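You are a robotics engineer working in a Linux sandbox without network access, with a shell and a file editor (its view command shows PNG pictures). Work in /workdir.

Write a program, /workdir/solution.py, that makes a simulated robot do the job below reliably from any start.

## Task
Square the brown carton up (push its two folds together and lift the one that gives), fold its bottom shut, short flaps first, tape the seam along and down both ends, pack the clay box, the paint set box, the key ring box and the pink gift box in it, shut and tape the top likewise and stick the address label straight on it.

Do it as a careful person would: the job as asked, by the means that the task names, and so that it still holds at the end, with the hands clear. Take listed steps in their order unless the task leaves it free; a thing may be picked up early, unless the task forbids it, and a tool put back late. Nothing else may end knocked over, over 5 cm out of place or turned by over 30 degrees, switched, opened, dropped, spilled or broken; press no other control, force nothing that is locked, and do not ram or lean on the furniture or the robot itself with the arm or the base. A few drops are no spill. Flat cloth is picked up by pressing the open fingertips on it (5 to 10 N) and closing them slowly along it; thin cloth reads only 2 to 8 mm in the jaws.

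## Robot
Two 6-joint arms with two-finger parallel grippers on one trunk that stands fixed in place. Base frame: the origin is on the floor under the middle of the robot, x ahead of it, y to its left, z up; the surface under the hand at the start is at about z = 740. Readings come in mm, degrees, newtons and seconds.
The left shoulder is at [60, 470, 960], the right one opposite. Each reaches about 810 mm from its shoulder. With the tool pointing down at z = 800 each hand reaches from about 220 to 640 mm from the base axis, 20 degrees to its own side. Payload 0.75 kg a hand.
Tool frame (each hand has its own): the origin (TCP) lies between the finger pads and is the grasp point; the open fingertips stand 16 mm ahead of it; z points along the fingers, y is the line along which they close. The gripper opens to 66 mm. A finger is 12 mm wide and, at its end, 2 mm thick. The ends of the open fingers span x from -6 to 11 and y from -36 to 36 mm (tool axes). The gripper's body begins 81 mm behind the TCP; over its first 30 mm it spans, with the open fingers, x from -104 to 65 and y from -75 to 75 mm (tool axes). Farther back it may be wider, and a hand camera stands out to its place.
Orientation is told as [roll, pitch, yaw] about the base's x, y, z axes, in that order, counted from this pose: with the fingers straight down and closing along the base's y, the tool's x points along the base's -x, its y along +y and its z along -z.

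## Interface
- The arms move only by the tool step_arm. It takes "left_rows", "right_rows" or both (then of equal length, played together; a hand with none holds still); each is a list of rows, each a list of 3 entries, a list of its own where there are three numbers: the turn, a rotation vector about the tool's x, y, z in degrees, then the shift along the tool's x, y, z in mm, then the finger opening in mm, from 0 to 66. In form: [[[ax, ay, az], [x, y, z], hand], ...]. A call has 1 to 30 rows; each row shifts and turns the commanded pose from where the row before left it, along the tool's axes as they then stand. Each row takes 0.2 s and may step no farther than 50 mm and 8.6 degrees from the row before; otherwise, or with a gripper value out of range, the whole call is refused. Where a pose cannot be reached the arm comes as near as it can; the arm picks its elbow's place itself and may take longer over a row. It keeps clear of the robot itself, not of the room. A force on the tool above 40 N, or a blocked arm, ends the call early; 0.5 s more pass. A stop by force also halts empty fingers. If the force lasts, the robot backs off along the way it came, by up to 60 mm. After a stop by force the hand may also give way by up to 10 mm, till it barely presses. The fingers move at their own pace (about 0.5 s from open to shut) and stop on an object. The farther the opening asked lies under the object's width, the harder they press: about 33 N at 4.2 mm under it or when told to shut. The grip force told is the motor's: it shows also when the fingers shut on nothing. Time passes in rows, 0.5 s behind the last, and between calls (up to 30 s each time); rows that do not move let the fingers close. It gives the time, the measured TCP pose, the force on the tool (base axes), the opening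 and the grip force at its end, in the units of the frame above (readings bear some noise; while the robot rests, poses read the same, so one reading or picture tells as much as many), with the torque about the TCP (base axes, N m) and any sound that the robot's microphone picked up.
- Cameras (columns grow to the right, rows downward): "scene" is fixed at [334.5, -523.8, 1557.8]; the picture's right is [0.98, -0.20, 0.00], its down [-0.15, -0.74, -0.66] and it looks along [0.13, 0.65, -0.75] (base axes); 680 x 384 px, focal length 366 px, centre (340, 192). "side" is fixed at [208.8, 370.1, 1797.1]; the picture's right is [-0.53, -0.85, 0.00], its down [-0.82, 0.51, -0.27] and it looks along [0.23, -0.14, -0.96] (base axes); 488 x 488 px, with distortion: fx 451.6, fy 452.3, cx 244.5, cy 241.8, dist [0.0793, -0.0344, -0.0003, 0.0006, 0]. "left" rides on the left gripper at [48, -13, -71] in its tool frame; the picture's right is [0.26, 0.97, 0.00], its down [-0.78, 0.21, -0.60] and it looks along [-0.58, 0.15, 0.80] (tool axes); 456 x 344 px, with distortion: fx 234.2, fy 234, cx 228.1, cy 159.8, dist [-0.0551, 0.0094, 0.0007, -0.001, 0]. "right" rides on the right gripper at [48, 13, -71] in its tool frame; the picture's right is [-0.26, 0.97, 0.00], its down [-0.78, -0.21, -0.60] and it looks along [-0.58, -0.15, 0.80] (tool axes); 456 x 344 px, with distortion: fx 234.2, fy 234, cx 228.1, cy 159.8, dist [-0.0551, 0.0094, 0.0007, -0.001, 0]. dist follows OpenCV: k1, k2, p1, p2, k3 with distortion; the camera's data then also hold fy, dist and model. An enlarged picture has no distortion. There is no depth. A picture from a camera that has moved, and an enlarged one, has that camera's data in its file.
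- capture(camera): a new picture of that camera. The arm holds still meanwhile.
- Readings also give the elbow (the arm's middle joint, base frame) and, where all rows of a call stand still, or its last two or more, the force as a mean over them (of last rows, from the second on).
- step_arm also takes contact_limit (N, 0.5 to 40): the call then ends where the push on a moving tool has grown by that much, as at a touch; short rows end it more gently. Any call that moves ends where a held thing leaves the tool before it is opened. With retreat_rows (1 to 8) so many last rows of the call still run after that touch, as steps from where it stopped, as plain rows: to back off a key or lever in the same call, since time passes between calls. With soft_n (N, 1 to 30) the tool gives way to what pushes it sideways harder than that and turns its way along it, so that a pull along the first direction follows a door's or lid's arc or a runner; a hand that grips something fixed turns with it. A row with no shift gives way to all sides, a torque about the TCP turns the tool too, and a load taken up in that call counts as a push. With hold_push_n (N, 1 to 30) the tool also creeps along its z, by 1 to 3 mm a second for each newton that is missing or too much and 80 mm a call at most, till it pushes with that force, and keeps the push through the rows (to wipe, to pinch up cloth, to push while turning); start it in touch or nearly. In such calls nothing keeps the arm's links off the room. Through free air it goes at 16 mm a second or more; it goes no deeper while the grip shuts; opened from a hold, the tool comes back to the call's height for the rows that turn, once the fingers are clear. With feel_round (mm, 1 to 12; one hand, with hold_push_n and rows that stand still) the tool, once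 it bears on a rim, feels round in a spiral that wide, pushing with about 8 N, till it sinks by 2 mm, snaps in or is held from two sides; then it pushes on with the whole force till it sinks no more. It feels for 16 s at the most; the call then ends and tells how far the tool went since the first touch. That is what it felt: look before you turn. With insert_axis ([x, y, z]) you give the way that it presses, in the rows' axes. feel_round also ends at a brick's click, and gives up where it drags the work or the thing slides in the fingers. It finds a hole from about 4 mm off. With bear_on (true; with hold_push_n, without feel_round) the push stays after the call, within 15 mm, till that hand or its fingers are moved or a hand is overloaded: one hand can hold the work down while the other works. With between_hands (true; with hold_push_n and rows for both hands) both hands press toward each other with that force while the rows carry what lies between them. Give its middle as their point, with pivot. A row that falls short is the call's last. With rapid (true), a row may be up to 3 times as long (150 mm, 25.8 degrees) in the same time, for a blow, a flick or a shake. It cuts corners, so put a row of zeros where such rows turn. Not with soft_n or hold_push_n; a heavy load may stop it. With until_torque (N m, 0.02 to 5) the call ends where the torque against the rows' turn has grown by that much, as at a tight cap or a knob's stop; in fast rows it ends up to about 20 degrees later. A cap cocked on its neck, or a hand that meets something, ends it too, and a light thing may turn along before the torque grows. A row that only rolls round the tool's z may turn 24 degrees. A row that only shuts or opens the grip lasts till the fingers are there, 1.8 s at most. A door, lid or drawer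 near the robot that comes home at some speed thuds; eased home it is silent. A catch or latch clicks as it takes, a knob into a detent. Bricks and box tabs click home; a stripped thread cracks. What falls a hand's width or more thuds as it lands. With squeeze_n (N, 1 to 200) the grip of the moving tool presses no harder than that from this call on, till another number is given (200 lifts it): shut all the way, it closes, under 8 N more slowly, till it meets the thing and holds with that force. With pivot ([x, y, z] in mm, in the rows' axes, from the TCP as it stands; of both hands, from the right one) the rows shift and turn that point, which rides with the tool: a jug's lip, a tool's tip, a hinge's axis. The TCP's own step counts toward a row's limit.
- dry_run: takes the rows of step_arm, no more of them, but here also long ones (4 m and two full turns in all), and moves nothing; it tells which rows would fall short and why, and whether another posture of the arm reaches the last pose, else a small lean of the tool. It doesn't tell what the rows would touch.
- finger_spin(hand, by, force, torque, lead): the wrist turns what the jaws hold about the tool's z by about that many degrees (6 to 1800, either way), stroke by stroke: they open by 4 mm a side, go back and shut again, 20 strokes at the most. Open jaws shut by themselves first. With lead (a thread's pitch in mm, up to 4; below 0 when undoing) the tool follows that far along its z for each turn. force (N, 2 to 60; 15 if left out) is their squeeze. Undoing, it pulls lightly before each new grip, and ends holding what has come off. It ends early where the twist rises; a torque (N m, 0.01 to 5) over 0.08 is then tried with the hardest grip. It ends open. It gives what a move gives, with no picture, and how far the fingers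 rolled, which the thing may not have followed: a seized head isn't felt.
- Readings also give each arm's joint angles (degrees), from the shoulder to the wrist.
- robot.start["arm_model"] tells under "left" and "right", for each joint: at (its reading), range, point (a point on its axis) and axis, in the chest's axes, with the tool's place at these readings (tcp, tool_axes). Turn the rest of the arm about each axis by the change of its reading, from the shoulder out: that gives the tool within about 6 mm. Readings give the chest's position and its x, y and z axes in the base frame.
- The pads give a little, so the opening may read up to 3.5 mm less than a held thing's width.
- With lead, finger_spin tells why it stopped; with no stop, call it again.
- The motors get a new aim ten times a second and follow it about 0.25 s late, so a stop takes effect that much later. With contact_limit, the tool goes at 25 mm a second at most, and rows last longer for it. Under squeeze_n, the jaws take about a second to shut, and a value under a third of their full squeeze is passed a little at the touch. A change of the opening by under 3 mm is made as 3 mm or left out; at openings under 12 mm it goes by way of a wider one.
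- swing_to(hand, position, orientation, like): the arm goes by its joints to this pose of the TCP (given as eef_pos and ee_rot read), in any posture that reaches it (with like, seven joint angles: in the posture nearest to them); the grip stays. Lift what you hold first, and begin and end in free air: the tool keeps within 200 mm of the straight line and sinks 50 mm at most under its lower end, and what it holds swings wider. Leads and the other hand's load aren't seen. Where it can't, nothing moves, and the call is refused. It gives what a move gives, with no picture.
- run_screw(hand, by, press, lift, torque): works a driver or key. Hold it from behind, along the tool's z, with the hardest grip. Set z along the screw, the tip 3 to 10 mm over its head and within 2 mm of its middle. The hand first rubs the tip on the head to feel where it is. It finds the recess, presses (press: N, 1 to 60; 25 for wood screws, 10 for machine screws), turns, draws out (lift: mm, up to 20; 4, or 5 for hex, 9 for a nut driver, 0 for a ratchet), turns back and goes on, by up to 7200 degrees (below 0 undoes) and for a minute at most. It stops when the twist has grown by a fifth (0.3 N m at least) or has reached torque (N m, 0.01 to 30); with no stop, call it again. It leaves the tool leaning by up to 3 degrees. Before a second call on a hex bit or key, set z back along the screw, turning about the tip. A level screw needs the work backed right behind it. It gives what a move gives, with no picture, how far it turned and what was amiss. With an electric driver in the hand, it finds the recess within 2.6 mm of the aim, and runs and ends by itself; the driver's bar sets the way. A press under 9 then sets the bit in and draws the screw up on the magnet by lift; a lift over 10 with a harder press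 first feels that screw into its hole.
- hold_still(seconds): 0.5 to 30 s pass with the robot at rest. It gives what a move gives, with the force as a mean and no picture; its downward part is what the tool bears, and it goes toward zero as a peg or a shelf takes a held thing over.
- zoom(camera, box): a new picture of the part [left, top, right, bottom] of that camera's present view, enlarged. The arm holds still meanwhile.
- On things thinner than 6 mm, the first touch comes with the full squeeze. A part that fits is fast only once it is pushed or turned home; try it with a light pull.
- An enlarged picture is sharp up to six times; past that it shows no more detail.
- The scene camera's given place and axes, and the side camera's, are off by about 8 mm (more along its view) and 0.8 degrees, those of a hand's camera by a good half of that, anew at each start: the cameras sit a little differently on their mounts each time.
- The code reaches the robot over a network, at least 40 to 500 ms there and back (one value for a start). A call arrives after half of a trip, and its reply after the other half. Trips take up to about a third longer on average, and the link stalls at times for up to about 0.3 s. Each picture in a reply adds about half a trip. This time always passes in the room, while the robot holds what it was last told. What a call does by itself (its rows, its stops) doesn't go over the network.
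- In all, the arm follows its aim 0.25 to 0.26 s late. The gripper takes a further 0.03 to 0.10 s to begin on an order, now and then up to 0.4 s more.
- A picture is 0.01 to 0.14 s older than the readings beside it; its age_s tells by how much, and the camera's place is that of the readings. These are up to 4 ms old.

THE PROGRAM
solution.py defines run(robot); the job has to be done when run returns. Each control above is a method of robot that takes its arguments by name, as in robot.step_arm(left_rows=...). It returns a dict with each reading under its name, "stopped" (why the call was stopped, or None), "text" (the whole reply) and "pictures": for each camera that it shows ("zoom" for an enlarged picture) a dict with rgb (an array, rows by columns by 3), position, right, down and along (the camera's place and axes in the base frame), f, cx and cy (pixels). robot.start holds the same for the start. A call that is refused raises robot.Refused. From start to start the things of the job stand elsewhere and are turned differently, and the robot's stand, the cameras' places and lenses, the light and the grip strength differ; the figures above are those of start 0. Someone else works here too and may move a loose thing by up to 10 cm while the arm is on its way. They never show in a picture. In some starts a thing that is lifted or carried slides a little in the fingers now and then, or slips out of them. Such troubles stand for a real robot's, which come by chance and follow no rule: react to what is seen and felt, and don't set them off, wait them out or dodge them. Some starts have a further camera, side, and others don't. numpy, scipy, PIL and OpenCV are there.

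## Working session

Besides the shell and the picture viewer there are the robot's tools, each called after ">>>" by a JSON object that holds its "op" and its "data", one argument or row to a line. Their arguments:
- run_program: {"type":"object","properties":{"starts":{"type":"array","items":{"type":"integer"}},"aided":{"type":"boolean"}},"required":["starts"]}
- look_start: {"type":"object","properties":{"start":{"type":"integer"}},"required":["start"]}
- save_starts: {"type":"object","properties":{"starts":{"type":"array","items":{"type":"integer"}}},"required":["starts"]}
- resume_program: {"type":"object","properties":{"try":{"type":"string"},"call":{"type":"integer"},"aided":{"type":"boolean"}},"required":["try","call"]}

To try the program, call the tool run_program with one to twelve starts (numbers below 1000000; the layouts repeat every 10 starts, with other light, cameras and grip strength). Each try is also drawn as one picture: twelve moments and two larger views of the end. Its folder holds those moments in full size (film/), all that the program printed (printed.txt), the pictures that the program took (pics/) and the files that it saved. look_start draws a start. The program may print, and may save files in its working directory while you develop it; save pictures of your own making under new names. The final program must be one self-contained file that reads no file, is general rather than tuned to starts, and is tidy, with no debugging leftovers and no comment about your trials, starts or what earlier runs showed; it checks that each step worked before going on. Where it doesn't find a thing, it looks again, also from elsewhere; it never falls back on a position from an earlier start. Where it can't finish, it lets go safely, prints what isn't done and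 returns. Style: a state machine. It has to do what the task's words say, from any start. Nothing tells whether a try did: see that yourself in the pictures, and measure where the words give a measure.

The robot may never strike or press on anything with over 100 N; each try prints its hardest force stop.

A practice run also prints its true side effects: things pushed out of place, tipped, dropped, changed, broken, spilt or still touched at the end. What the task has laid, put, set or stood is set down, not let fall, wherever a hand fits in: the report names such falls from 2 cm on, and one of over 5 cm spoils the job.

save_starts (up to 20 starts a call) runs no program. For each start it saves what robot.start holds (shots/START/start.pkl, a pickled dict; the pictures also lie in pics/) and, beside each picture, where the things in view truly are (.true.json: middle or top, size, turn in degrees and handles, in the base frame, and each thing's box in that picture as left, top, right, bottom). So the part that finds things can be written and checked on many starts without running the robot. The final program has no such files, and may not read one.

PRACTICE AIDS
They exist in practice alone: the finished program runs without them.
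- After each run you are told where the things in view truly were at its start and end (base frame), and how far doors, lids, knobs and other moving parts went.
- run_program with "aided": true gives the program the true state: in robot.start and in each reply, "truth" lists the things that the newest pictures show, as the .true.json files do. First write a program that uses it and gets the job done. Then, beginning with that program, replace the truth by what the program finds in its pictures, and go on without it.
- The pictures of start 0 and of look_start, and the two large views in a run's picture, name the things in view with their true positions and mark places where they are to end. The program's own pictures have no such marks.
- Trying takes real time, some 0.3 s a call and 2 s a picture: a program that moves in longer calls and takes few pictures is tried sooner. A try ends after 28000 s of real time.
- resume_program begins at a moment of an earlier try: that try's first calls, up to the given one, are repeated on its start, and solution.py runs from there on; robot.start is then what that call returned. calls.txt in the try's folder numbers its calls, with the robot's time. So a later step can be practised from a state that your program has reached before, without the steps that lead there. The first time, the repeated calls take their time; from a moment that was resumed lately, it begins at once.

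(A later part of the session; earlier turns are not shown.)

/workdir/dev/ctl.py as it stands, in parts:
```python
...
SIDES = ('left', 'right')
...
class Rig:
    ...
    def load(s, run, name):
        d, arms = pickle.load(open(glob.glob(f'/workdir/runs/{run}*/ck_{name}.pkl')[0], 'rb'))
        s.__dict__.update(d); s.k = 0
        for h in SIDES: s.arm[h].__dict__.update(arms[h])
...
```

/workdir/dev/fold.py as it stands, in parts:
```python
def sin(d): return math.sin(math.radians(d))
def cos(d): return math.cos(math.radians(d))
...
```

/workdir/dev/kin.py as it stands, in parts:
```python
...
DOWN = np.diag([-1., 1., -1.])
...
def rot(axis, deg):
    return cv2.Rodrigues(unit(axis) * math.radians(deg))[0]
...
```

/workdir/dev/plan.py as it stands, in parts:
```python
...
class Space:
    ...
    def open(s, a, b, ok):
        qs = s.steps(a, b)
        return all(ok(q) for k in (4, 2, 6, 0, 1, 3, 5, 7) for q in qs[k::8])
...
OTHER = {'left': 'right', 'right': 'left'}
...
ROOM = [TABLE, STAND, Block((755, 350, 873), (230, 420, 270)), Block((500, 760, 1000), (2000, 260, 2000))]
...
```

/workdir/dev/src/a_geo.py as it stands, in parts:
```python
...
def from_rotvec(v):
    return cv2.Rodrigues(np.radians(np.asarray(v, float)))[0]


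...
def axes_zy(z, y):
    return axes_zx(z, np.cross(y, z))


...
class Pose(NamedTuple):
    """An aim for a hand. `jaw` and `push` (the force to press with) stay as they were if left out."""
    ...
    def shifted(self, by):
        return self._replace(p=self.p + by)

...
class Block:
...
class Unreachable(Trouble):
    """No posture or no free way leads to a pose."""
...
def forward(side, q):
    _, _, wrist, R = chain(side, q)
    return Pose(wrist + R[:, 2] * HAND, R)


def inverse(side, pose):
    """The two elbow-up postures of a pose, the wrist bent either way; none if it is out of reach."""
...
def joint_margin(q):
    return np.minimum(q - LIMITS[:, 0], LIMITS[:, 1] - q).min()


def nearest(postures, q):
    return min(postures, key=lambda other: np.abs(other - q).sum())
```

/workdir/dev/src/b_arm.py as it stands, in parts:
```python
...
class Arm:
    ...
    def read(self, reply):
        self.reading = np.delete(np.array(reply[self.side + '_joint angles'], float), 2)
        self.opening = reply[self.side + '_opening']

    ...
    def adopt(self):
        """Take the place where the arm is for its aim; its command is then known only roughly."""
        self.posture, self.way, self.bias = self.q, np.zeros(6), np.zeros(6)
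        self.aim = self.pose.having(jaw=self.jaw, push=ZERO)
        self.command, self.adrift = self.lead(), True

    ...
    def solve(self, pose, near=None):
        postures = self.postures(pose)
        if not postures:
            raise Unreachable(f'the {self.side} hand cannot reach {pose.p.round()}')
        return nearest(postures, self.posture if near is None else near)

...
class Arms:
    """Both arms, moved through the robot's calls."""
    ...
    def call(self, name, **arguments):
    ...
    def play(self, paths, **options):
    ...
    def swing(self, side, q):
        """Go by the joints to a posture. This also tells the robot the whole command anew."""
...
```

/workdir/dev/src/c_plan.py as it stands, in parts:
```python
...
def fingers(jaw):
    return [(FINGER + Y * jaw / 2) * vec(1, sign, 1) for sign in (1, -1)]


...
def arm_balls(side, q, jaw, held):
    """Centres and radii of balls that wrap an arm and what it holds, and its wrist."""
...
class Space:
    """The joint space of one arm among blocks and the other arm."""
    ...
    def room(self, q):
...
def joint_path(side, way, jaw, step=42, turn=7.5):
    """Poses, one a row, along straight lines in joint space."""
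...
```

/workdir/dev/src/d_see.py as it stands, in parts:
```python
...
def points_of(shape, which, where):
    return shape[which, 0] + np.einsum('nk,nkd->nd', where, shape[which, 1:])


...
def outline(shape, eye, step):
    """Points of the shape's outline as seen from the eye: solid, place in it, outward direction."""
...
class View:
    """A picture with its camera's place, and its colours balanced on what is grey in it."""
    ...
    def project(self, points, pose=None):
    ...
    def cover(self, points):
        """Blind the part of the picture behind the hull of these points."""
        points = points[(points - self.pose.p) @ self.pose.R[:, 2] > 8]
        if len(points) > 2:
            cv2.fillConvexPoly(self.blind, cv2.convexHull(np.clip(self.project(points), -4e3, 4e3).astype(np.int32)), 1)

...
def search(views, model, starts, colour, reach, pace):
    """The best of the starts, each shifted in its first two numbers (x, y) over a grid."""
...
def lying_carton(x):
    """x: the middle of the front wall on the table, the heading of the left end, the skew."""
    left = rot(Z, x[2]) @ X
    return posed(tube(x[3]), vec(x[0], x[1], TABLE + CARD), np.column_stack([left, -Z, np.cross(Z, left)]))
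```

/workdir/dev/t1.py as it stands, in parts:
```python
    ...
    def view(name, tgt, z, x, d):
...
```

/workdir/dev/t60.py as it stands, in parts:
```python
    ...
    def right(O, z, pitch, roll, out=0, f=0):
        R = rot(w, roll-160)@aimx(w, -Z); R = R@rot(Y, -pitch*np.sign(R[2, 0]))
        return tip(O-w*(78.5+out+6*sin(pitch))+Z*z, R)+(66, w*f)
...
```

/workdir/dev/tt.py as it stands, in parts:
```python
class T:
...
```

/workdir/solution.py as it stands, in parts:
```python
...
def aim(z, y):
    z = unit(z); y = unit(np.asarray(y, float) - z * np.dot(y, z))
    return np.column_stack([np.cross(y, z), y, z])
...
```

```bash
cd /workdir/dev/src
cat > e_rig.py <<'E'
# --------------------------------------------------------------------------------------- the robot as a whole

def nudged(pose, error):
    """The pose turned and shifted along its own axes by six numbers."""
    return Pose(pose.p + pose.R @ error[3:], pose.R @ from_rotvec(error[:3]))


class Rig(Arms):
    """The arms with their cameras and with what they know to be in the way."""

    def __init__(self, robot):
        super().__init__(robot)
        start = robot.start
        self.fixed = {name: View(name, picture) for name, picture in start['pictures'].items() if name not in SIDES}
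        self.camera_error = {name: np.zeros(6) for name in start['pictures']}
        self.mount = {}
        for side in SIDES:
            R = Rotation.from_euler('xyz', start[side + '_ee_rot'], degrees=True).as_matrix() @ DOWN
            camera = View(side, start['pictures'][side]).told
            self.mount[side] = Pose(R.T @ (camera.p - start[side + '_eef_pos']), R.T @ camera.R)
        self.obstacles = {}

    def blocks(self, but=()):
        return ROOM + [block for name, block in self.obstacles.items() if name not in but]

    def space(self, side, jaw):
        return Space(self.arm[side], self.arm[OTHER[side]], self.blocks(), jaw)

    def go_posture(self, side, q, jaw=None, step=42, turn=7.5):
        """Go through free air to a posture with the wrist bent as it is now."""
        arm = self.arm[side]
        jaw = arm.jaw if jaw is None else jaw
        for tries_left in (2, 1, 0):
            try:
                if arm.adrift:
                    self.swing(side, arm.posture)
                way = self.space(side, max(jaw, arm.jaw)).way(arm.posture, q)
                return self.play({side: joint_path(side, way, jaw, step, turn)})
            except Stopped:
                if not tries_left:
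                    raise
                step, turn = step / 2, turn / 1.5

    def go(self, side, pose, **pace):
        arm = self.arm[side]
        postures = arm.postures(pose, bent=arm.posture[4], margin=2)
        if not postures:
            raise Unreachable(f'the {side} hand cannot reach {pose.p.round()}')
        self.go_posture(side, postures[0], pose.jaw, **pace)

    def camera_pose(self, view, offset=None, error=None):
        """Where the view's camera truly was, by the calibration or by the numbers given."""
        pose = view.told
        if view.camera in SIDES:
            tool = forward(view.camera, view.reading + (self.arm[view.camera].offset if offset is None else offset))
            pose = Pose(tool.p + tool.R @ self.mount[view.camera].p, tool.R @ self.mount[view.camera].R)
        return nudged(pose, self.camera_error[view.camera] if error is None else error)

    def prepared(self, view):
        """The view with its camera put right and the robot's own parts blinded out."""
        if view.camera in SIDES:
            arm, mount = self.arm[view.camera], self.mount[view.camera]
            R = view.told.R @ mount.R.T
            view.reading = nearest(inverse(arm.side, Pose(view.told.p - R @ mount.p, R)) or [arm.reading], arm.reading)
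        view.pose = self.camera_pose(view)
        for arm in self.arm.values():
            pose = arm.pose
            halo = vec(1, 1, 1) * (2 * CORNERS - 1)[:, None] * (1.5 if arm.side == view.camera else 4)
            for finger in fingers(arm.opening):
                view.cover((finger + halo).reshape(-1, 3) @ pose.R.T + pose.p)
            if arm.side != view.camera:
                centres, radii, _ = arm_balls(arm.side, arm.q, arm.opening, arm.held)
                ring = np.array([view.pose.R @ vec(cos(a), sin(a), 0) for a in range(0, 360, 30)])
                for centre, radius in zip(centres[12:], radii[12:]):
                    view.cover(centre + ring * (radius + 3))
        return view

    def picture(self, camera):
        return self.prepared(View(camera, self.call('capture', camera=camera)['pictures'][camera]))

    def close_ups(self, point, size):
        """Enlarged pictures of the fixed cameras round a point, from those that have it in view."""
        views = []
        for name, whole in self.fixed.items():
            pose = self.camera_pose(whole)
            middle, corner = whole.project(point, pose), whole.light.shape[::-1]
            half = whole.focus[0] * size / 2 / norm(point - pose.p)
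            if (middle > 0).all() and (middle < corner).all():
                box = np.concatenate([np.maximum(middle - half, 0), np.minimum(middle + half, corner)])
                reply = self.call('zoom', camera=name, box=[int(v) for v in box])
                views.append(self.prepared(View(name, reply['pictures']['zoom'])))
        return views

    def viewpoint(self, side, point, bearing, slope, spin, distance):
        """The pose whose camera sees the point from this bearing and slope, a little above its picture's middle."""
        gaze = -(rot(Z, bearing) @ vec(cos(slope), 0, sin(slope)))
        camera = axes_zy(gaze, rot(Z, bearing) @ -X + Z * 1e-3) @ rot(Z, spin) @ rot(X, -13)
        R = camera @ self.mount[side].R.T
        return Pose(point - gaze * distance - R @ self.mount[side].p, R, 66)

    def calibrate(self, views, carton):
        """Fit the joints' offsets and the cameras' errors, together with the place of the flat carton."""
        names = list(self.camera_error)

        def parts(x):
            return dict(zip(SIDES, x[3:15].reshape(2, 6))), dict(zip(names, x[15:].reshape(-1, 6)))

        def cameras(x):
            offsets, errors = parts(x)
            return [self.camera_pose(view, offsets.get(view.camera), errors[view.camera]) for view in views]

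        spread = np.concatenate([(30, 30, 3)] + [(1, 1, 1, 2.5, 2.5, 3)] * 2 + [
            (.35, .35, .35, 4, 4, 5) if name in SIDES else (.8, .8, .8, 8, 8, 12) for name in names])
        likely = np.append(carton[:3], np.zeros(len(spread) - 3))
        result = fit(views, lambda x: lying_carton((*x[:3], 2)), likely, spread, kraft,
                     (45, 35, 25, 16, 10, 6, 4, 3), cameras=cameras)
        offsets, self.camera_error = parts(result.x)
        for side, arm in self.arm.items():
            arm.offset = offsets[side]
            arm.adopt()
        return result


E
cd ..; cat > v2.py <<'E'
import glob,pickle,time,sys
exec(''.join(open(f).read() for f in sorted(glob.glob('/workdir/dev/src/[a-e]_*.py'))))
np.set_printoptions(precision=2,suppress=True,linewidth=200)
CAL = {1: {'left': [0.63, 0.36, -0.4, -1.19, -0.27, -2.04, 0.06, 0.27, 0.02, 0.42, 0.11, 4.02], 'right': [-0.62, -0.68, 1.21, 1.59, -1.2, -3.11, 1., 0.32, -0.03, 4.25, -0.6, 1.68]},
       9: {'left': [-0.3, 0.38, -0.37, 1.99, -0.94, 0.42, -0.04, 0.01, 0., 3.4, -3.83, -1.64], 'right': [-1.63, -0.1, -0.05, 3.24, 1.28, 4.37, 0.4, 0.23, 0.08, -5.45, -1.97, 7.67]}}
for st in (1,9):
  for N in (8,30):
    class Rb: start=pickle.load(open(f'../shots/{st}/start.pkl','rb'))
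    g=Rig(Rb); D=pickle.load(open(f'../runs/013_start{st}/calib.pkl','rb')); views=[g.prepared(v) for v in g.fixed.values()]
    x=search(views[:1],lying_carton,[vec(430,100,a,2) for a in range(60,121,6)],kraft,130,13); x=fit(views[:1],lying_carton,x,(30,30,8,.01),kraft,(20,12,8,6)).x
    for h in SIDES:
        for _,cmd,rd,pic in [d for d in D if d[0]==h][:N]:
            for a in g.arm.values(): a.read(rd)
            views.append(g.prepared(View(h,pic)))
    t=time.time(); f=g.calibrate(views,x); print(st,N,f.x[:3],f.share,f.count,time.time()-t)
    for i,h in enumerate(SIDES): print(h,g.arm[h].offset,g.camera_error[h],'\n   was',CAL[st][h][:6],'doubt',f.doubt[3+6*i:9+6*i])
    print(g.camera_error['scene'])
ims=[]
for v in views[2:50:4]:
    im=np.dstack([v.light*3*c for c in (v.blue,v.green,v.red)]).clip(0,255).astype(np.uint8); im[v.blind>0,0]=160
    sh=lying_carton((*f.x[:3],2)); w,wh,o=outline(sh,v.pose.p,7)
    for u in v.project(points_of(sh,w,wh)): cv2.circle(im,(int(u[0]),int(u[1])),1,(0,255,0),-1)
    ims.append(im)
cv2.imwrite('../pics/m.png',np.vstack([np.hstack(ims[i:i+4]) for i in range(0,12,4)]))
E
python3 v2.py
```

```text
1 8 [430.58 104.34  90.22] 0.9899665551839465 2368 2.1548218727111816
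left [ 0.29  0.4  -0.31 -1.11 -0.1  -1.94] [ 0.08  0.23  0.22 -1.51 -3.62  1.35] 
   was [0.63, 0.36, -0.4, -1.19, -0.27, -2.04] doubt [0.09 0.08 0.08 0.04 0.06 0.37]
right [-0.38 -0.06  0.27  1.63 -1.07 -3.14] [ 0.4  -0.72 -0.57 -2.59 -1.12 -1.61] 
   was [-0.62, -0.68, 1.21, 1.59, -1.2, -3.11] doubt [0.07 0.17 0.25 0.05 0.12 0.38]
[ 0.26 -0.23 -0.04  2.97 -0.87 12.04]
1 30 [431.01 103.63  90.28] 0.9891686975358787 7306 6.9659295082092285
left [ 0.32  0.21 -0.12 -1.14 -0.25 -1.99] [ 0.17  0.01  0.04  0.41 -3.14  2.54] 
   was [0.63, 0.36, -0.4, -1.19, -0.27, -2.04] doubt [0.04 0.05 0.05 0.02 0.03 0.36]
right [-0.49 -0.11  0.31  1.61 -1.05 -3.18] [ 0.15 -0.83 -0.65 -2.05 -2.73 -0.69] 
   was [-0.62, -0.68, 1.21, 1.59, -1.2, -3.11] doubt [0.03 0.07 0.08 0.02 0.04 0.36]
[ 0.25 -0.25 -0.09  4.08 -0.83 11.81]
9 8 [433.2   98.98  89.69] 0.9886569872958257 2179 2.1089956760406494
left [-0.41  0.3  -0.48  1.93 -1.08  0.22] [ 0.12  0.21  0.18 -3.28 -2.32 -1.81] 
   was [-0.3, 0.38, -0.37, 1.99, -0.94, 0.42] doubt [0.1  0.08 0.07 0.04 0.05 0.37]
right [-1.92  0.5  -0.9   3.39  1.61  4.35] [ 0.22 -0.47 -0.27 -0.46  1.33  7.18] 
   was [-1.63, -0.1, -0.05, 3.24, 1.28, 4.37] doubt [0.07 0.17 0.24 0.04 0.12 0.38]
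[-0.49 -0.73  0.66 -4.29 -1.66 -5.38]
9 30 [432.25  97.89  89.53] 0.9871220604703248 7052 6.910763502120972
left [-0.26  0.29 -0.46  1.95 -1.1   0.14] [ 0.17  0.14  0.12 -2.71 -2.04 -1.9 ] 
   was [-0.3, 0.38, -0.37, 1.99, -0.94, 0.42] doubt [0.04 0.05 0.04 0.02 0.03 0.36]
right [-1.96 -0.   -0.15  3.36  1.42  4.45] [-0.11 -0.49 -0.29  0.18 -1.1   8.47] 
   was [-1.63, -0.1, -0.05, 3.24, 1.28, 4.37] doubt [0.03 0.08 0.09 0.02 0.05 0.36]
[-0.5  -0.71  0.79 -5.84 -1.86 -5.51]
```

View /workdir/pics/m.png

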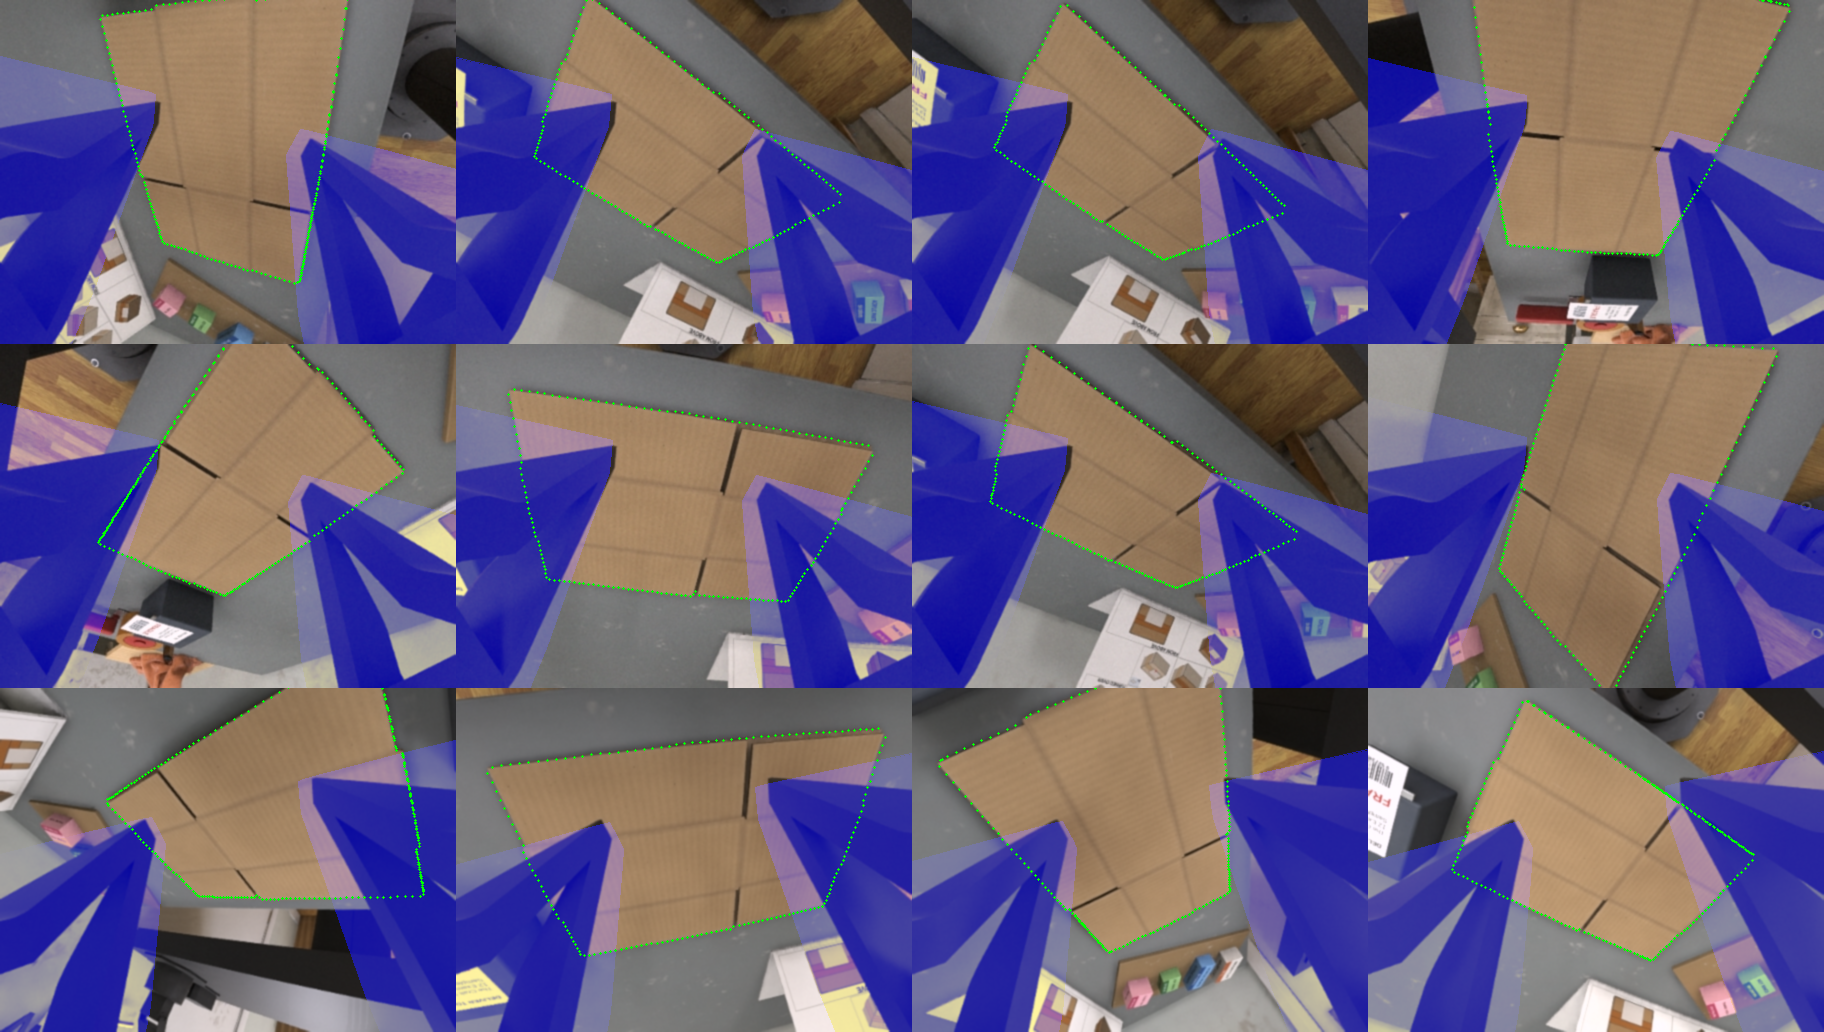

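```bash
cd /workdir/dev; cat > v3.py <<'E'
import glob,pickle,time,sys,itertools
exec(''.join(open(f).read() for f in sorted(glob.glob('/workdir/dev/src/[a-e]_*.py'))))
np.set_printoptions(precision=2,suppress=True,linewidth=200)
class Rb: start=pickle.load(open(f'../shots/9/start.pkl','rb'))
g=Rig(Rb); g.obstacles={'all':Block((500,0,780),(500,1300,90))}
g.right.posture=inverse(RIGHT,Pose(vec(330,-470,1060),DOWN))[0]
h=LEFT; rng=np.random.default_rng(0); v=View(h,Rb.start['pictures'][h]); sh=lying_carton((430,75,90,2)); C=vec(430,0,745)
S=g.space(h,66); cands=[]
spread=np.array([30,30,3,1,1,1,2.5,2.5,3,.35,.35,.35,.6,.6,.6])
for b,sl,sp,d in itertools.product(range(0,360,20),(40,55,70,85),range(-180,180,30),(220,300,400)):
    P=g.viewpoint(h,C,b,sl,sp,d)
    for q in inverse(h,P):
        if q[4]<20 or joint_margin(q)<12 or abs(q[3])>115 or q[2]<52 or abs(q[5])>150 or S.room(q)<45: continue
        ok=True
        for dx in (-50,50):
            qq=[u for u in inverse(h,P.shifted(X*dx)) if u[4]>0]
            ok&=bool(qq) and S.room(qq[0])>35
        if not ok: continue
        v.reading=q; v.pose=g.camera_pose(v); w,wh,o=outline(sh,v.pose.p,20); pts=points_of(sh,w,wh); u=v.project(pts); n=v.project(pts+o)-u; n/=(n**2).sum(1)[:,None]
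        k=(u[:,0]>10)&(u[:,0]<446)&(u[:,1]>10)&(u[:,1]<334)&((u[:,1]<85)|((u[:,0]>165)&(u[:,0]<290))|((u[:,0]>290)&(u[:,1]<125)))
        if k.sum()<18: continue
        def f(x): return ((v.project(points_of(lying_carton((430+x[0],75+x[1],90+x[2],2)),w,wh),g.camera_pose(v,x[3:9],x[9:]))-u)*n).sum(1)[k]
        J=np.column_stack([f(e)/1e-3 for e in np.diag(spread*1e-3)]); Jq=J[:,3:9]/spread[3:9]*.06
        N=np.eye(k.sum())*.7**2+Jq@Jq.T
        cands.append(((b,sl,sp,d),q,J.T@np.linalg.solve(N,J)))
print(len(cands))
work=[q for p in [(400,200,760),(450,450,780),(420,-20,850),(380,50,950)] for R in (DOWN,rot(X,-40)@DOWN,rot(Y,-60)@DOWN) for q in inverse(h,Pose(vec(*p),R))]
G=[]
for q in work:
    p=forward(h,q).p; J=np.zeros((3,15)); J[:,3:9]=np.column_stack([(forward(h,q+e).p-p)/1e-3 for e in np.diag(spread[3:9]*1e-3)]); J[0,0]=J[1,1]=-30; J[:,2]=-np.cross(Z,p-vec(430,75,0))*np.radians(3); G.append(J)
G=np.vstack(G); G=G.T@G/len(work)
I0=np.eye(15); I0[0,0]+=100; I0[1,1]+=100; I0[2,2]+=100
pick=[]
for i in range(10):
    I=I0+sum(c[2] for c in pick); c=min(cands,key=lambda c:np.trace(G@np.linalg.inv(I+c[2]))); pick.append(c); print(c[0],c[1].round(),np.sqrt(np.trace(G@np.linalg.inv(I+c[2]))))
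    cands=[k for k in cands if np.abs(k[1]-c[1]).max()>18]
pickle.dump(pick,open('/tmp/pick.pkl','wb'))
E
time python3 v3.py
```

```text
278
(100, 40, -90, 400) [ 11.  19. 103.  55.  78. -27.] 4.41929787552028
(200, 40, -120, 400) [  95.   44.   66.  -65.   83. -133.] 1.7483534392368751
(120, 40, 90, 400) [ 63. -13. 146. -92.  26. -10.] 1.2313582777968508
(80, 40, 90, 400) [ 13.  10. 117.  73.  45. 127.] 0.9830447593332405
(140, 40, -60, 400) [ 49. -14. 137.  42.  22.  11.] 0.8677964456717615
(180, 40, 120, 400) [ 94.  50.  56. -56. 106. -30.] 0.8025285455690363
(60, 55, 30, 400) [  31.   31.   56.   14.   81. -131.] 0.7515220589892118
(140, 40, -30, 400) [ 56. -11. 128.   7.  32.  21.] 0.711836972205321
(80, 40, 120, 400) [  8.  16. 116.  83.  58.  87.] 0.6731229534572051
(200, 40, -30, 400) [ 85.  40.  54. -31.  82. 118.] 0.6393767880398016
real	0m3.441s
user	0m3.552s
sys	0m0.041s
```

```bash
cd /workdir/dev; python3 - <<'E'
import pickle,itertools,numpy as np
P=pickle.load(open('/tmp/pick.pkl','rb'))[:9]; Q=[p[1] for p in P]; q0=np.array([0,-5,95,0,90,0])
D=lambda a,b:np.abs((a-b)*[1.5,1.5,1.2,1,1,1]).max()
M=np.array([[D(a,b) for b in Q] for a in Q]); e=[D(q0,a) for a in Q]
best=min(itertools.permutations(range(9)),key=lambda o:e[o[0]]+e[o[-1]]+sum(M[a,b] for a,b in zip(o,o[1:])))
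print([P[i][0][:3] for i in best])
E
cat > wrap.py <<'E'


# ---- development wrapper ----
import pickle, os, sys, glob, time, traceback, io
np.set_printoptions(precision=1, suppress=True, linewidth=220)
class _U(pickle.Unpickler):
    def find_class(s, m, n): return globals()[n] if m == '_sol' else super().find_class(m, n)
import types
_m = types.ModuleType('_sol'); sys.modules['_sol'] = _m
for _k, _v in list(globals().items()):
    if isinstance(_v, (type, types.FunctionType)) and getattr(_v, '__module__', None) == globals().get('__name__', 'builtins') or _k in ('Pose', 'Fit', 'Edges'):
        _v.__module__ = '_sol'; setattr(_m, _k, _v)
_D = dict(n=0, truth={}, seen=[], state='', k=0, t=0)
_log = open('log.txt', 'a')
def log(*a): print(_D['n'], *a, file=_log, flush=True)
_call = Arms.call
def _dev_call(s, name, **kw):
    _D['n'] += 1
    try: r = _call(s, name, **kw)
    except Trouble as e:
        log('!!', name, type(e).__name__, e, [(a.side[0], a.pose.p) for a in s.arm.values()]); _notes(s.reply); raise
    if 'time_s' in r: _D['t'] = r['time_s']; _notes(r)
    if r.get('pictures'):
        _D['pic'] = list(r['pictures'].values())[0]; _D['seen'] = r.get('truth', [])
        for t in _D['seen']: _D['truth'][t['name']] = t
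    return r
def _notes(r):
    for ln in r['text'].split('\n'):
        if not ln.startswith(('left_', 'right_', 'time_s', 'chest', 'stops so far', 'right joints', 'left joints')) and ln != r['stopped']: log('  NOTE', ln[:200])
Arms.call = _dev_call
_prepared = Rig.prepared
def _dev_prepared(s, view):
    v = _prepared(s, view); v.n = _D['n']
    if 'pic' in _D:
        p = dict(_D['pic']); p['rgb'] = cv2.imencode('.png', p['rgb'])[1]
        with open('views.pkl', 'ab') as f:
            pickle.dump(dict(n=_D['n'], state=_D['state'], camera=v.camera, pic=p, pose=tuple(v.pose[:2]), blind=cv2.imencode('.png', v.blind)[1], truth=_D['seen'],
                             reply={k: x for k, x in s.reply.items() if k not in ('pictures', 'truth', 'text', 'arm_model')}, tool={h: tuple(a.pose[:2]) for h, a in s.arm.items()}), f)
    return v
Rig.prepared = _dev_prepared
def rep(rig, tag, *hs):
    for h in hs or SIDES:
        a = rig.arm[h]; log(tag, h[0], 'p', a.pose.p, 'err', a.pose.p-a.aim.p, 'F', rig.reply[h+'_force'], 'o', a.opening, 'q', a.q.round())
E
cat > u1.py <<'E'
SIGHTS = None
def run(robot):
    g = Rig(robot); g.obstacles = {'all': Block((500, 0, 780), (500, 1300, 90))}
    for a in g.arm.values(): a.adrift = False
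    pickle.dump({k: v for k, v in robot.start.items()}, open('start.pkl', 'wb'))
    park = lambda h: g.go(h, Pose(vec(330, -MIRROR[h]*440, 1060), DOWN, 66))
    for h in SIDES: park(h)
    _D['state'] = 'find'
    views = [g.picture('scene')]
    x = search(views, lying_carton, [vec(430, 100, a, 2) for a in range(60, 121, 6)], kraft, 130, 13); x = fit(views, lying_carton, x, (30, 30, 8, .01), kraft, (20, 12, 8, 6)).x
    C = vec(x[0], x[1], 745)-rot(Z, x[2])@X*75; log(x)
    _D['state'] = 'cal'
    views = g.close_ups(C, 520)
    for h in SIDES:
        m = -MIRROR[h]
        for b, sl, sp in SIGHTS:
            try: g.go(h, g.viewpoint(h, C+Y*15*m, b*m, sl, sp*m, 400)); views.append(g.picture(h))
            except Unreachable as e: log('skip', h, b, sl, sp, e)
        park(h)
    f = g.calibrate(views, x); log(f.x, f.share, f.count)
    _D['state'] = 'survey'
    def look(h, P, b, sl, d):
        a = g.arm[h]; S = g.space(h, 66)
        qs = [q for sp in range(-180, 180, 15) for q in a.postures(g.viewpoint(h, P, b, sl, sp, d), 1, 10) if S.room(q) > 25 and q[2] > 55]
        if not qs: return log('no view', h, P, b, sl, d)
        g.go_posture(h, nearest(qs, a.posture)); g.picture(h); rep(g, 'look', h)
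    for b, sl, d in ((180, 85, 340), (210, 55, 340)): look(LEFT, vec(460, 430, 770), b, sl, d)
    park(LEFT)
    for b, sl, d in ((180, 80, 220), (200, 50, 220)): look(RIGHT, vec(470, -250, 815), b, sl, d)
    for b, sl, d in ((180, 85, 330), (150, 55, 330)): look(RIGHT, vec(440, -410, 780), b, sl, d)
    look(RIGHT, vec(280, -40, 740), 270, 70, 330)
    g.close_ups(vec(460, 430, 770), 480); g.close_ups(vec(470, -300, 790), 400)
E
cat > mk.sh <<'E'
#!/bin/bash
cd /workdir/dev; cat src/*.py "$@" > ../solution.py
E
chmod +x mk.sh
cat > dry2.py <<'E'
"""kinematic dry run with a perfect fake robot; pictures are those of the start"""
import sys,pickle,os,json,glob,numpy as np
os.makedirs('/tmp/dry',exist_ok=True); os.chdir('/tmp/dry'); open('log.txt','w'); open('views.pkl','w')
exec(open('/workdir/solution.py').read())
st=pickle.load(open(f'/workdir/shots/{sys.argv[1]}/start.pkl','rb'))
class Fake:
    start=st
    class Refused(Exception): pass
def _fake(s,name,**kw):
    _D['n']+=1
    if name in('step_arm','swing_to'):
        for h,a in s.arm.items():
            a.reading=a.posture-a.offset; a.opening=a.jaw
            if h+'_rows' in kw or kw.get('hand')==h: print(_D['n'],name,h,len(kw.get(h+'_rows',[])),a.posture.round(0),a.aim.p)
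    return dict(st,text='',stopped=None,pictures=dict(st['pictures'],zoom=st['pictures']['scene']))
Arms.call=_fake
Rig.calibrate=lambda s,v,x:Fit(x,x,1,1)
run(Fake)
E
```

```text
[(120, 40, 90), (180, 40, 120), (200, 40, -120), (60, 55, 30), (100, 40, -90), (140, 40, -60), (140, 40, -30), (80, 40, 90), (80, 40, 120)]
```

```bash
cd /workdir/dev; sed -i 's/^SIGHTS = None/SIGHTS = [(120, 40, 90), (180, 40, 120), (200, 40, -120), (60, 55, 30), (100, 40, -90), (140, 40, -60), (140, 40, -30), (80, 40, 90), (80, 40, 120)]/' u1.py; ./mk.sh wrap.py u1.py; for s in 1 5 8; do python3 dry2.py $s | tail -3; cat /tmp/dry/log.txt | cut -c1-150; done
```

```text
53 step_arm right 6 [  4.  16.  78.   7. 104.   5.] [ 435.1 -415.6 1026. ]
55 step_arm right 9 [ 44.  -1. 110. -26.  86.  11.] [ 332.2 -331.   986.7]
57 step_arm right 7 [44. 18. 87. 25. 84.  6.] [ 297.1 -120.8  971.9]
3 [427.4  97.   90.1   2. ]
43 [427.4  97.   90.1   2. ] 1 1
45 look l p [ 453.8  433.4 1024.7] err [0. 0. 0.] F [0.3, -0.1, -0.4] o 66 q [  2.  19.  73.   7. 106.   3.]
47 look l p [346.3 347.4 982.6] err [0. 0. 0.] F [0.3, -0.1, -0.4] o 66 q [ 40.  -0. 111. -27.  84.   8.]
50 look r p [ 463.6 -251.2  951.5] err [0. 0. 0.] F [-0.3, -0.1, 0.2] o 66 q [26. 31. 67.  6. 94. 11.]
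52 look r p [ 402.  -280.7  929.5] err [0. 0. 0.] F [-0.3, -0.1, 0.2] o 66 q [ 27.   1. 117.   5.  45.   2.]
54 look r p [ 435.1 -415.6 1026. ] err [-0.  0.  0.] F [-0.3, -0.1, 0.2] o 66 q [  4.  16.  78.   7. 104.   5.]
56 look r p [ 332.2 -331.   986.7] err [ 0. -0.  0.] F [-0.3, -0.1, 0.2] o 66 q [ 44.  -1. 110. -26.  86.  11.]
58 look r p [ 297.1 -120.8  971.9] err [0. 0. 0.] F [-0.3, -0.1, 0.2] o 66 q [44. 18. 87. 25. 84.  6.]
53 step_arm right 6 [  5.  16.  78.   8. 104.   5.] [ 435.4 -413.9 1026.3]
55 step_arm right 9 [ 44.  -0. 110. -26.  86.  11.] [ 331.3 -329.6  986. ]
57 step_arm right 7 [44. 18. 87. 25. 84.  6.] [ 296.5 -119.3  972.7]
3 [475.2  99.7  90.2   2. ]
43 [475.2  99.7  90.2   2. ] 1 1
45 look l p [ 453.8  434.8 1024.6] err [-0.  0.  0.] F [0.0, 0.0, -0.2] o 66 q [  2.  19.  73.   7. 106.   3.]
47 look l p [347.1 348.4 983.2] err [-0.  0. -0.] F [0.0, 0.0, -0.2] o 66 q [ 40.  -0. 111. -27.  84.   8.]
50 look r p [ 463.4 -249.4  951.7] err [-0. -0.  0.] F [1.0, 1.2, 1.4] o 66 q [26. 31. 67.  6. 94. 11.]
52 look r p [ 401.5 -279.1  929.8] err [-0.  0.  0.] F [1.0, 1.2, 1.4] o 66 q [ 27.   1. 117.   5.  45.   2.]
54 look r p [ 435.4 -413.9 1026.3] err [0. 0. 0.] F [1.0, 1.2, 1.4] o 66 q [  5.  16.  78.   8. 104.   5.]
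56 look r p [ 331.3 -329.6  986. ] err [ 0. -0.  0.] F [1.0, 1.2, 1.4] o 66 q [ 44.  -0. 110. -26.  86.  11.]
58 look r p [ 296.5 -119.3  972.7] err [ 0. -0.  0.] F [1.0, 1.2, 1.4] o 66 q [44. 18. 87. 25. 84.  6.]
53 step_arm right 6 [  5.  16.  78.   8. 104.   5.] [ 436.  -413.5 1026.2]
55 step_arm right 9 [ 44.  -0. 110. -26.  86.  11.] [ 331.6 -329.   985.7]
57 step_arm right 7 [44. 18. 87. 25. 84.  6.] [ 296.8 -118.7  972.7]
3 [372.2  96.   90.2   2. ]
43 [372.2  96.   90.2   2. ] 1 1
45 look l p [ 454.5  434.8 1024.8] err [0. 0. 0.] F [-0.2, 0.5, -0.1] o 66 q [  2.  19.  72.   7. 106.   3.]
47 look l p [347.5 347.8 983.5] err [0. 0. 0.] F [-0.2, 0.5, -0.1] o 66 q [ 40.  -0. 111. -27.  84.   8.]
50 look r p [ 463.9 -248.9  951.6] err [0. 0. 0.] F [-0.3, 0.0, 0.0] o 66 q [26. 31. 67.  6. 94. 11.]
52 look r p [ 401.8 -278.5  930.1] err [0. 0. 0.] F [-0.3, 0.0, 0.0] o 66 q [ 27.   1. 117.   5.  45.   2.]
54 look r p [ 436.  -413.5 1026.2] err [0. 0. 0.] F [-0.3, 0.0, 0.0] o 66 q [  5.  16.  78.   8. 104.   5.]
56 look r p [ 331.6 -329.   985.7] err [0. 0. 0.] F [-0.3, 0.0, 0.0] o 66 q [ 44.  -0. 110. -26.  86.  11.]
58 look r p [ 296.8 -118.7  972.7] err [0. 0. 0.] F [-0.3, 0.0, 0.0] o 66 q [44. 18. 87. 25. 84.  6.]
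```

>>> {"op": "run_program", "data": {
  "starts": [0,1,2,3,4,5,6,7,8,9,15,18],
  "aided": true
}}

```text
start 0: the program ran to its end; ended at 127 s after 64 calls; force stops 0; side effects: none; picture: runs/089_start0/film.png
truly, at the start (base frame, mm): brown carton middle [430.0, 100.0, 742.0], turned -90.0 degrees; clay box middle [522.0, 544.0, 765.0], turned 9.0 degrees; brown carton inside top [385.0, 100.0, 818.0], turned -90.0 degrees; paint set box middle [530.0, 464.0, 763.0], turned 2.0 degrees; key ring box middle [538.0, 385.0, 761.0], turned 12.0 degrees; pink gift box middle [545.0, 305.0, 767.0], turned -1.0 degrees; address label middle [469.0, -250.0, 815.0], turned -90.0 degrees; brown carton back bottom flap middle [341.0, -50.0, 751.0], turned to 0.0 degrees (shut 90.0, open 0.0); brown carton left bottom flap middle [345.0, 135.0, 748.0], turned to 0.0 degrees (shut 90.0, open 0.0); brown carton back wall middle [430.0, -50.0, 751.0], turned to 178.0 degrees (shut 90.0, open 0.0); brown carton front bottom flap middle [341.0, 100.0, 742.0], turned to 0.0 degrees (shut 90.0, open 0.0); brown carton left wall middle [430.0, 135.0, 748.0], turned to 2.0 degrees (shut 90.0, open 0.0); order ware board middle [529.0, 424.0, 744.0], turned 6.0 degrees; brown carton left top flap middle [515.0, 135.0, 748.0], turned to 0.0 degrees (shut 90.0, open 0.0); brown carton back top flap middle [519.0, -50.0, 751.0], turned to 0.0 degrees (shut 90.0, open 0.0); brown carton front top flap middle [519.0, 100.0, 742.0], turned to 0.0 degrees (shut 90.0, open 0.0)
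truly, at the end (base frame, mm): clay box middle [522.0, 544.0, 765.0], turned 9.0 degrees; brown carton inside top [385.0, 100.0, 818.0], turned -90.0 degrees; paint set box middle [530.0, 464.0, 763.0], turned 2.0 degrees; key ring box middle [538.0, 385.0, 761.0], turned 12.0 degrees; pink gift box middle [545.0, 305.0, 767.0], turned -1.0 degrees; address label middle [469.0, -250.0, 815.0], turned -90.0 degrees; brown carton back bottom flap middle [341.0, -50.0, 751.0], turned to 0.0 degrees (shut 90.0, open 0.0); brown carton back wall middle [430.0, -50.0, 751.0], turned to 178.0 degrees (shut 90.0, open 0.0); label feeder middle [495.0, -250.0, 777.0], turned -90.0 degrees; brown carton front bottom flap middle [341.0, 100.0, 742.0], turned to 0.0 degrees (shut 90.0, open 0.0); brown carton back top flap middle [519.0, -50.0, 751.0], turned to 0.0 degrees (shut 90.0, open 0.0); door lever middle [89.0, 671.0, 1021.0], turned to -0.0 degrees (shut 0.0, open 40.0); brown carton left bottom flap middle [345.0, 135.0, 748.0], turned to 0.0 degrees (shut 90.0, open 0.0); brown carton left wall middle [430.0, 135.0, 748.0], turned to 2.0 degrees (shut 90.0, open 0.0); order ware board middle [529.0, 424.0, 744.0], turned 6.0 degrees; brown carton front top flap middle [519.0, 100.0, 742.0], turned to 0.0 degrees (shut 90.0, open 0.0)
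truly, parts that move: brown carton back bottom flap turns from 90 (shut) to 0 (open) degrees: 0 at the start, 0 to 0 on the way, 0 at the end; brown carton left bottom flap turns from 90 (shut) to 0 (open) degrees: 0 at the start, 0 to 0 on the way, 0 at the end; brown carton back wall turns from 90 (shut) to 0 (open) degrees: 178 at the start, 178 to 178 on the way, 178 at the end; brown carton front bottom flap turns from 90 (shut) to 0 (open) degrees: 0 at the start, 0 to 0 on the way, 0 at the end; brown carton left wall turns from 90 (shut) to 0 (open) degrees: 2 at the start, 2 to 2 on the way, 2 at the end; brown carton left top flap turns from 90 (shut) to 0 (open) degrees: 0 at the start, 0 to 0 on the way, 0 at the end; brown carton back top flap turns from 90 (shut) to 0 (open) degrees: 0 at the start, 0 to 0 on the way, 0 at the end; brown carton front top flap turns from 90 (shut) to 0 (open) degrees: 0 at the start, 0 to 0 on the way, 0 at the end

start 1: the program ran to its end; ended at 110 s after 64 calls; force stops 0; side effects: none; picture: runs/089_start1/film.png
truly, at the start (base frame, mm): brown carton middle [430.0, 100.0, 742.0], turned -90.0 degrees; clay box middle [463.0, 557.0, 765.0], turned -4.0 degrees; brown carton inside top [385.0, 100.0, 818.0], turned -90.0 degrees; paint set box middle [453.0, 478.0, 763.0], turned -11.0 degrees; key ring box middle [443.0, 399.0, 761.0], turned -1.0 degrees; pink gift box middle [433.0, 319.0, 767.0], turned -14.0 degrees; address label middle [469.0, -250.0, 815.0], turned -90.0 degrees; red tape gun middle [455.0, -405.0, 769.0], turned 0.0 degrees; order ware board middle [443.0, 439.0, 744.0], turned -7.0 degrees; orange t-shirt middle [694.0, -658.0, 772.0], its own corners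 (two of the hem, then the upper outer ends) [[690.0, -579.0, 741.0], [698.0, -651.0, 741.0], [596.0, -707.0, 741.0], [771.0, -603.0, 741.0]], the middle of its top edge [672.0, -742.0, 745.0], 21% lying open; label feeder middle [495.0, -250.0, 777.0], turned -90.0 degrees; door lever middle [89.0, 671.0, 1021.0], turned to -0.0 degrees (shut 0.0, open 40.0); carton leaflet middle [755.0, 350.0, 873.0], turned -90.0 degrees; brown carton left wall middle [430.0, 135.0, 748.0], turned to 2.0 degrees (shut 90.0, open 0.0); brown carton left bottom flap middle [345.0, 135.0, 748.0], turned to 0.0 degrees (shut 90.0, open 0.0); brown carton left top flap middle [515.0, 135.0, 748.0], turned to 0.0 degrees (shut 90.0, open 0.0)
truly, at the end (base frame, mm): clay box middle [463.0, 557.0, 765.0], turned -4.0 degrees; brown carton inside top [385.0, 100.0, 818.0], turned -90.0 degrees; paint set box middle [453.0, 478.0, 763.0], turned -11.0 degrees; key ring box middle [443.0, 399.0, 761.0], turned -1.0 degrees; pink gift box middle [433.0, 319.0, 767.0], turned -14.0 degrees; address label middle [469.0, -250.0, 815.0], turned -90.0 degrees; brown carton back bottom flap middle [341.0, -50.0, 751.0], turned to 0.0 degrees (shut 90.0, open 0.0); brown carton back wall middle [430.0, -50.0, 751.0], turned to 178.0 degrees (shut 90.0, open 0.0); label feeder middle [495.0, -250.0, 777.0], turned -90.0 degrees; brown carton front bottom flap middle [341.0, 100.0, 742.0], turned to 0.0 degrees (shut 90.0, open 0.0); brown carton back top flap middle [519.0, -50.0, 751.0], turned to 0.0 degrees (shut 90.0, open 0.0); door lever middle [89.0, 671.0, 1021.0], turned to -0.0 degrees (shut 0.0, open 40.0); order ware board middle [443.0, 439.0, 744.0], turned -7.0 degrees; brown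 carton left bottom flap middle [345.0, 135.0, 748.0], turned to 0.0 degrees (shut 90.0, open 0.0); brown carton left wall middle [430.0, 135.0, 748.0], turned to 2.0 degrees (shut 90.0, open 0.0); brown carton front top flap middle [519.0, 100.0, 742.0], turned to 0.0 degrees (shut 90.0, open 0.0)
truly, parts that move: door lever turns from 0 (shut) to 40 (open) degrees: -0 at the start, -0 to -0 on the way, -0 at the end; brown carton left wall turns from 90 (shut) to 0 (open) degrees: 2 at the start, 2 to 2 on the way, 2 at the end; brown carton left bottom flap turns from 90 (shut) to 0 (open) degrees: 0 at the start, 0 to 0 on the way, 0 at the end; brown carton left top flap turns from 90 (shut) to 0 (open) degrees: 0 at the start, 0 to 0 on the way, 0 at the end; brown carton front bottom flap turns from 90 (shut) to 0 (open) degrees: 0 at the start, 0 to 0 on the way, 0 at the end; brown carton front top flap turns from 90 (shut) to 0 (open) degrees: 0 at the start, 0 to 0 on the way, 0 at the end; brown carton back bottom flap turns from 90 (shut) to 0 (open) degrees: 0 at the start, 0 to 0 on the way, 0 at the end; brown carton back wall turns from 90 (shut) to 0 (open) degrees: 178 at the start, 178 to 178 on the way, 178 at the end

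start 2: the program ran to its end; ended at 127 s after 64 calls; force stops 0; side effects: none; picture: runs/089_start2/film.png
truly, at the start (base frame, mm): brown carton middle [448.0, 87.0, 742.0], turned -97.0 degrees; clay box middle [449.0, 291.0, 765.0], turned 175.0 degrees; brown carton inside top [404.0, 92.0, 818.0], turned -97.0 degrees; paint set box middle [460.0, 370.0, 763.0], turned 168.0 degrees; key ring box middle [471.0, 449.0, 761.0], turned 178.0 degrees; pink gift box middle [482.0, 528.0, 767.0], turned 165.0 degrees; address label middle [481.0, -255.0, 815.0], turned -96.0 degrees; brown carton back bottom flap middle [342.0, -51.0, 751.0], turned to 0.0 degrees (shut 90.0, open 0.0); brown carton front bottom flap middle [360.0, 98.0, 742.0], turned to 0.0 degrees (shut 90.0, open 0.0); brown carton back wall middle [430.0, -62.0, 751.0], turned to 178.0 degrees (shut 90.0, open 0.0); brown carton left bottom flap middle [368.0, 132.0, 748.0], turned to 0.0 degrees (shut 90.0, open 0.0); brown carton left wall middle [452.0, 122.0, 748.0], turned to 2.0 degrees (shut 90.0, open 0.0); order ware board middle [471.0, 409.0, 744.0], turned 172.0 degrees; brown carton back top flap middle [518.0, -73.0, 751.0], turned to 0.0 degrees (shut 90.0, open 0.0); brown carton front top flap middle [536.0, 76.0, 742.0], turned to 0.0 degrees (shut 90.0, open 0.0); brown carton left top flap middle [537.0, 111.0, 748.0], turned to 0.0 degrees (shut 90.0, open 0.0)
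truly, at the end (base frame, mm): clay box middle [449.0, 291.0, 765.0], turned 175.0 degrees; brown carton inside top [404.0, 92.0, 818.0], turned -97.0 degrees; paint set box middle [460.0, 370.0, 763.0], turned 168.0 degrees; key ring box middle [471.0, 449.0, 761.0], turned 178.0 degrees; pink gift box middle [482.0, 528.0, 767.0], turned 165.0 degrees; address label middle [481.0, -255.0, 815.0], turned -96.0 degrees; brown carton back bottom flap middle [342.0, -51.0, 751.0], turned to 0.0 degrees (shut 90.0, open 0.0); brown carton back wall middle [430.0, -62.0, 751.0], turned to 178.0 degrees (shut 90.0, open 0.0); brown carton back top flap middle [518.0, -73.0, 751.0], turned to 0.0 degrees (shut 90.0, open 0.0); label feeder middle [507.0, -258.0, 777.0], turned -96.0 degrees; brown carton front bottom flap middle [360.0, 98.0, 742.0], turned to 0.0 degrees (shut 90.0, open 0.0); door lever middle [89.0, 671.0, 1021.0], turned to -0.0 degrees (shut 0.0, open 40.0); brown carton left bottom flap middle [368.0, 132.0, 748.0], turned to 0.0 degrees (shut 90.0, open 0.0); order ware board middle [471.0, 409.0, 744.0], turned 172.0 degrees; brown carton left wall middle [452.0, 122.0, 748.0], turned to 2.0 degrees (shut 90.0, open 0.0); brown carton front top flap middle [536.0, 76.0, 742.0], turned to 0.0 degrees (shut 90.0, open 0.0)
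truly, parts that move: brown carton back bottom flap turns from 90 (shut) to 0 (open) degrees: 0 at the start, 0 to 0 on the way, 0 at the end; brown carton front bottom flap turns from 90 (shut) to 0 (open) degrees: 0 at the start, 0 to 0 on the way, 0 at the end; brown carton back wall turns from 90 (shut) to 0 (open) degrees: 178 at the start, 178 to 178 on the way, 178 at the end; brown carton left bottom flap turns from 90 (shut) to 0 (open) degrees: 0 at the start, 0 to 0 on the way, 0 at the end; brown carton left wall turns from 90 (shut) to 0 (open) degrees: 2 at the start, 2 to 2 on the way, 2 at the end; brown carton back top flap turns from 90 (shut) to 0 (open) degrees: 0 at the start, 0 to 0 on the way, 0 at the end; brown carton front top flap turns from 90 (shut) to 0 (open) degrees: 0 at the start, 0 to 0 on the way, 0 at the end; brown carton left top flap turns from 90 (shut) to 0 (open) degrees: 0 at the start, 0 to 0 on the way, 0 at the end

start 3: the program ran to its end; ended at 109 s after 64 calls; force stops 0; side effects: none; picture: runs/089_start3/film.png
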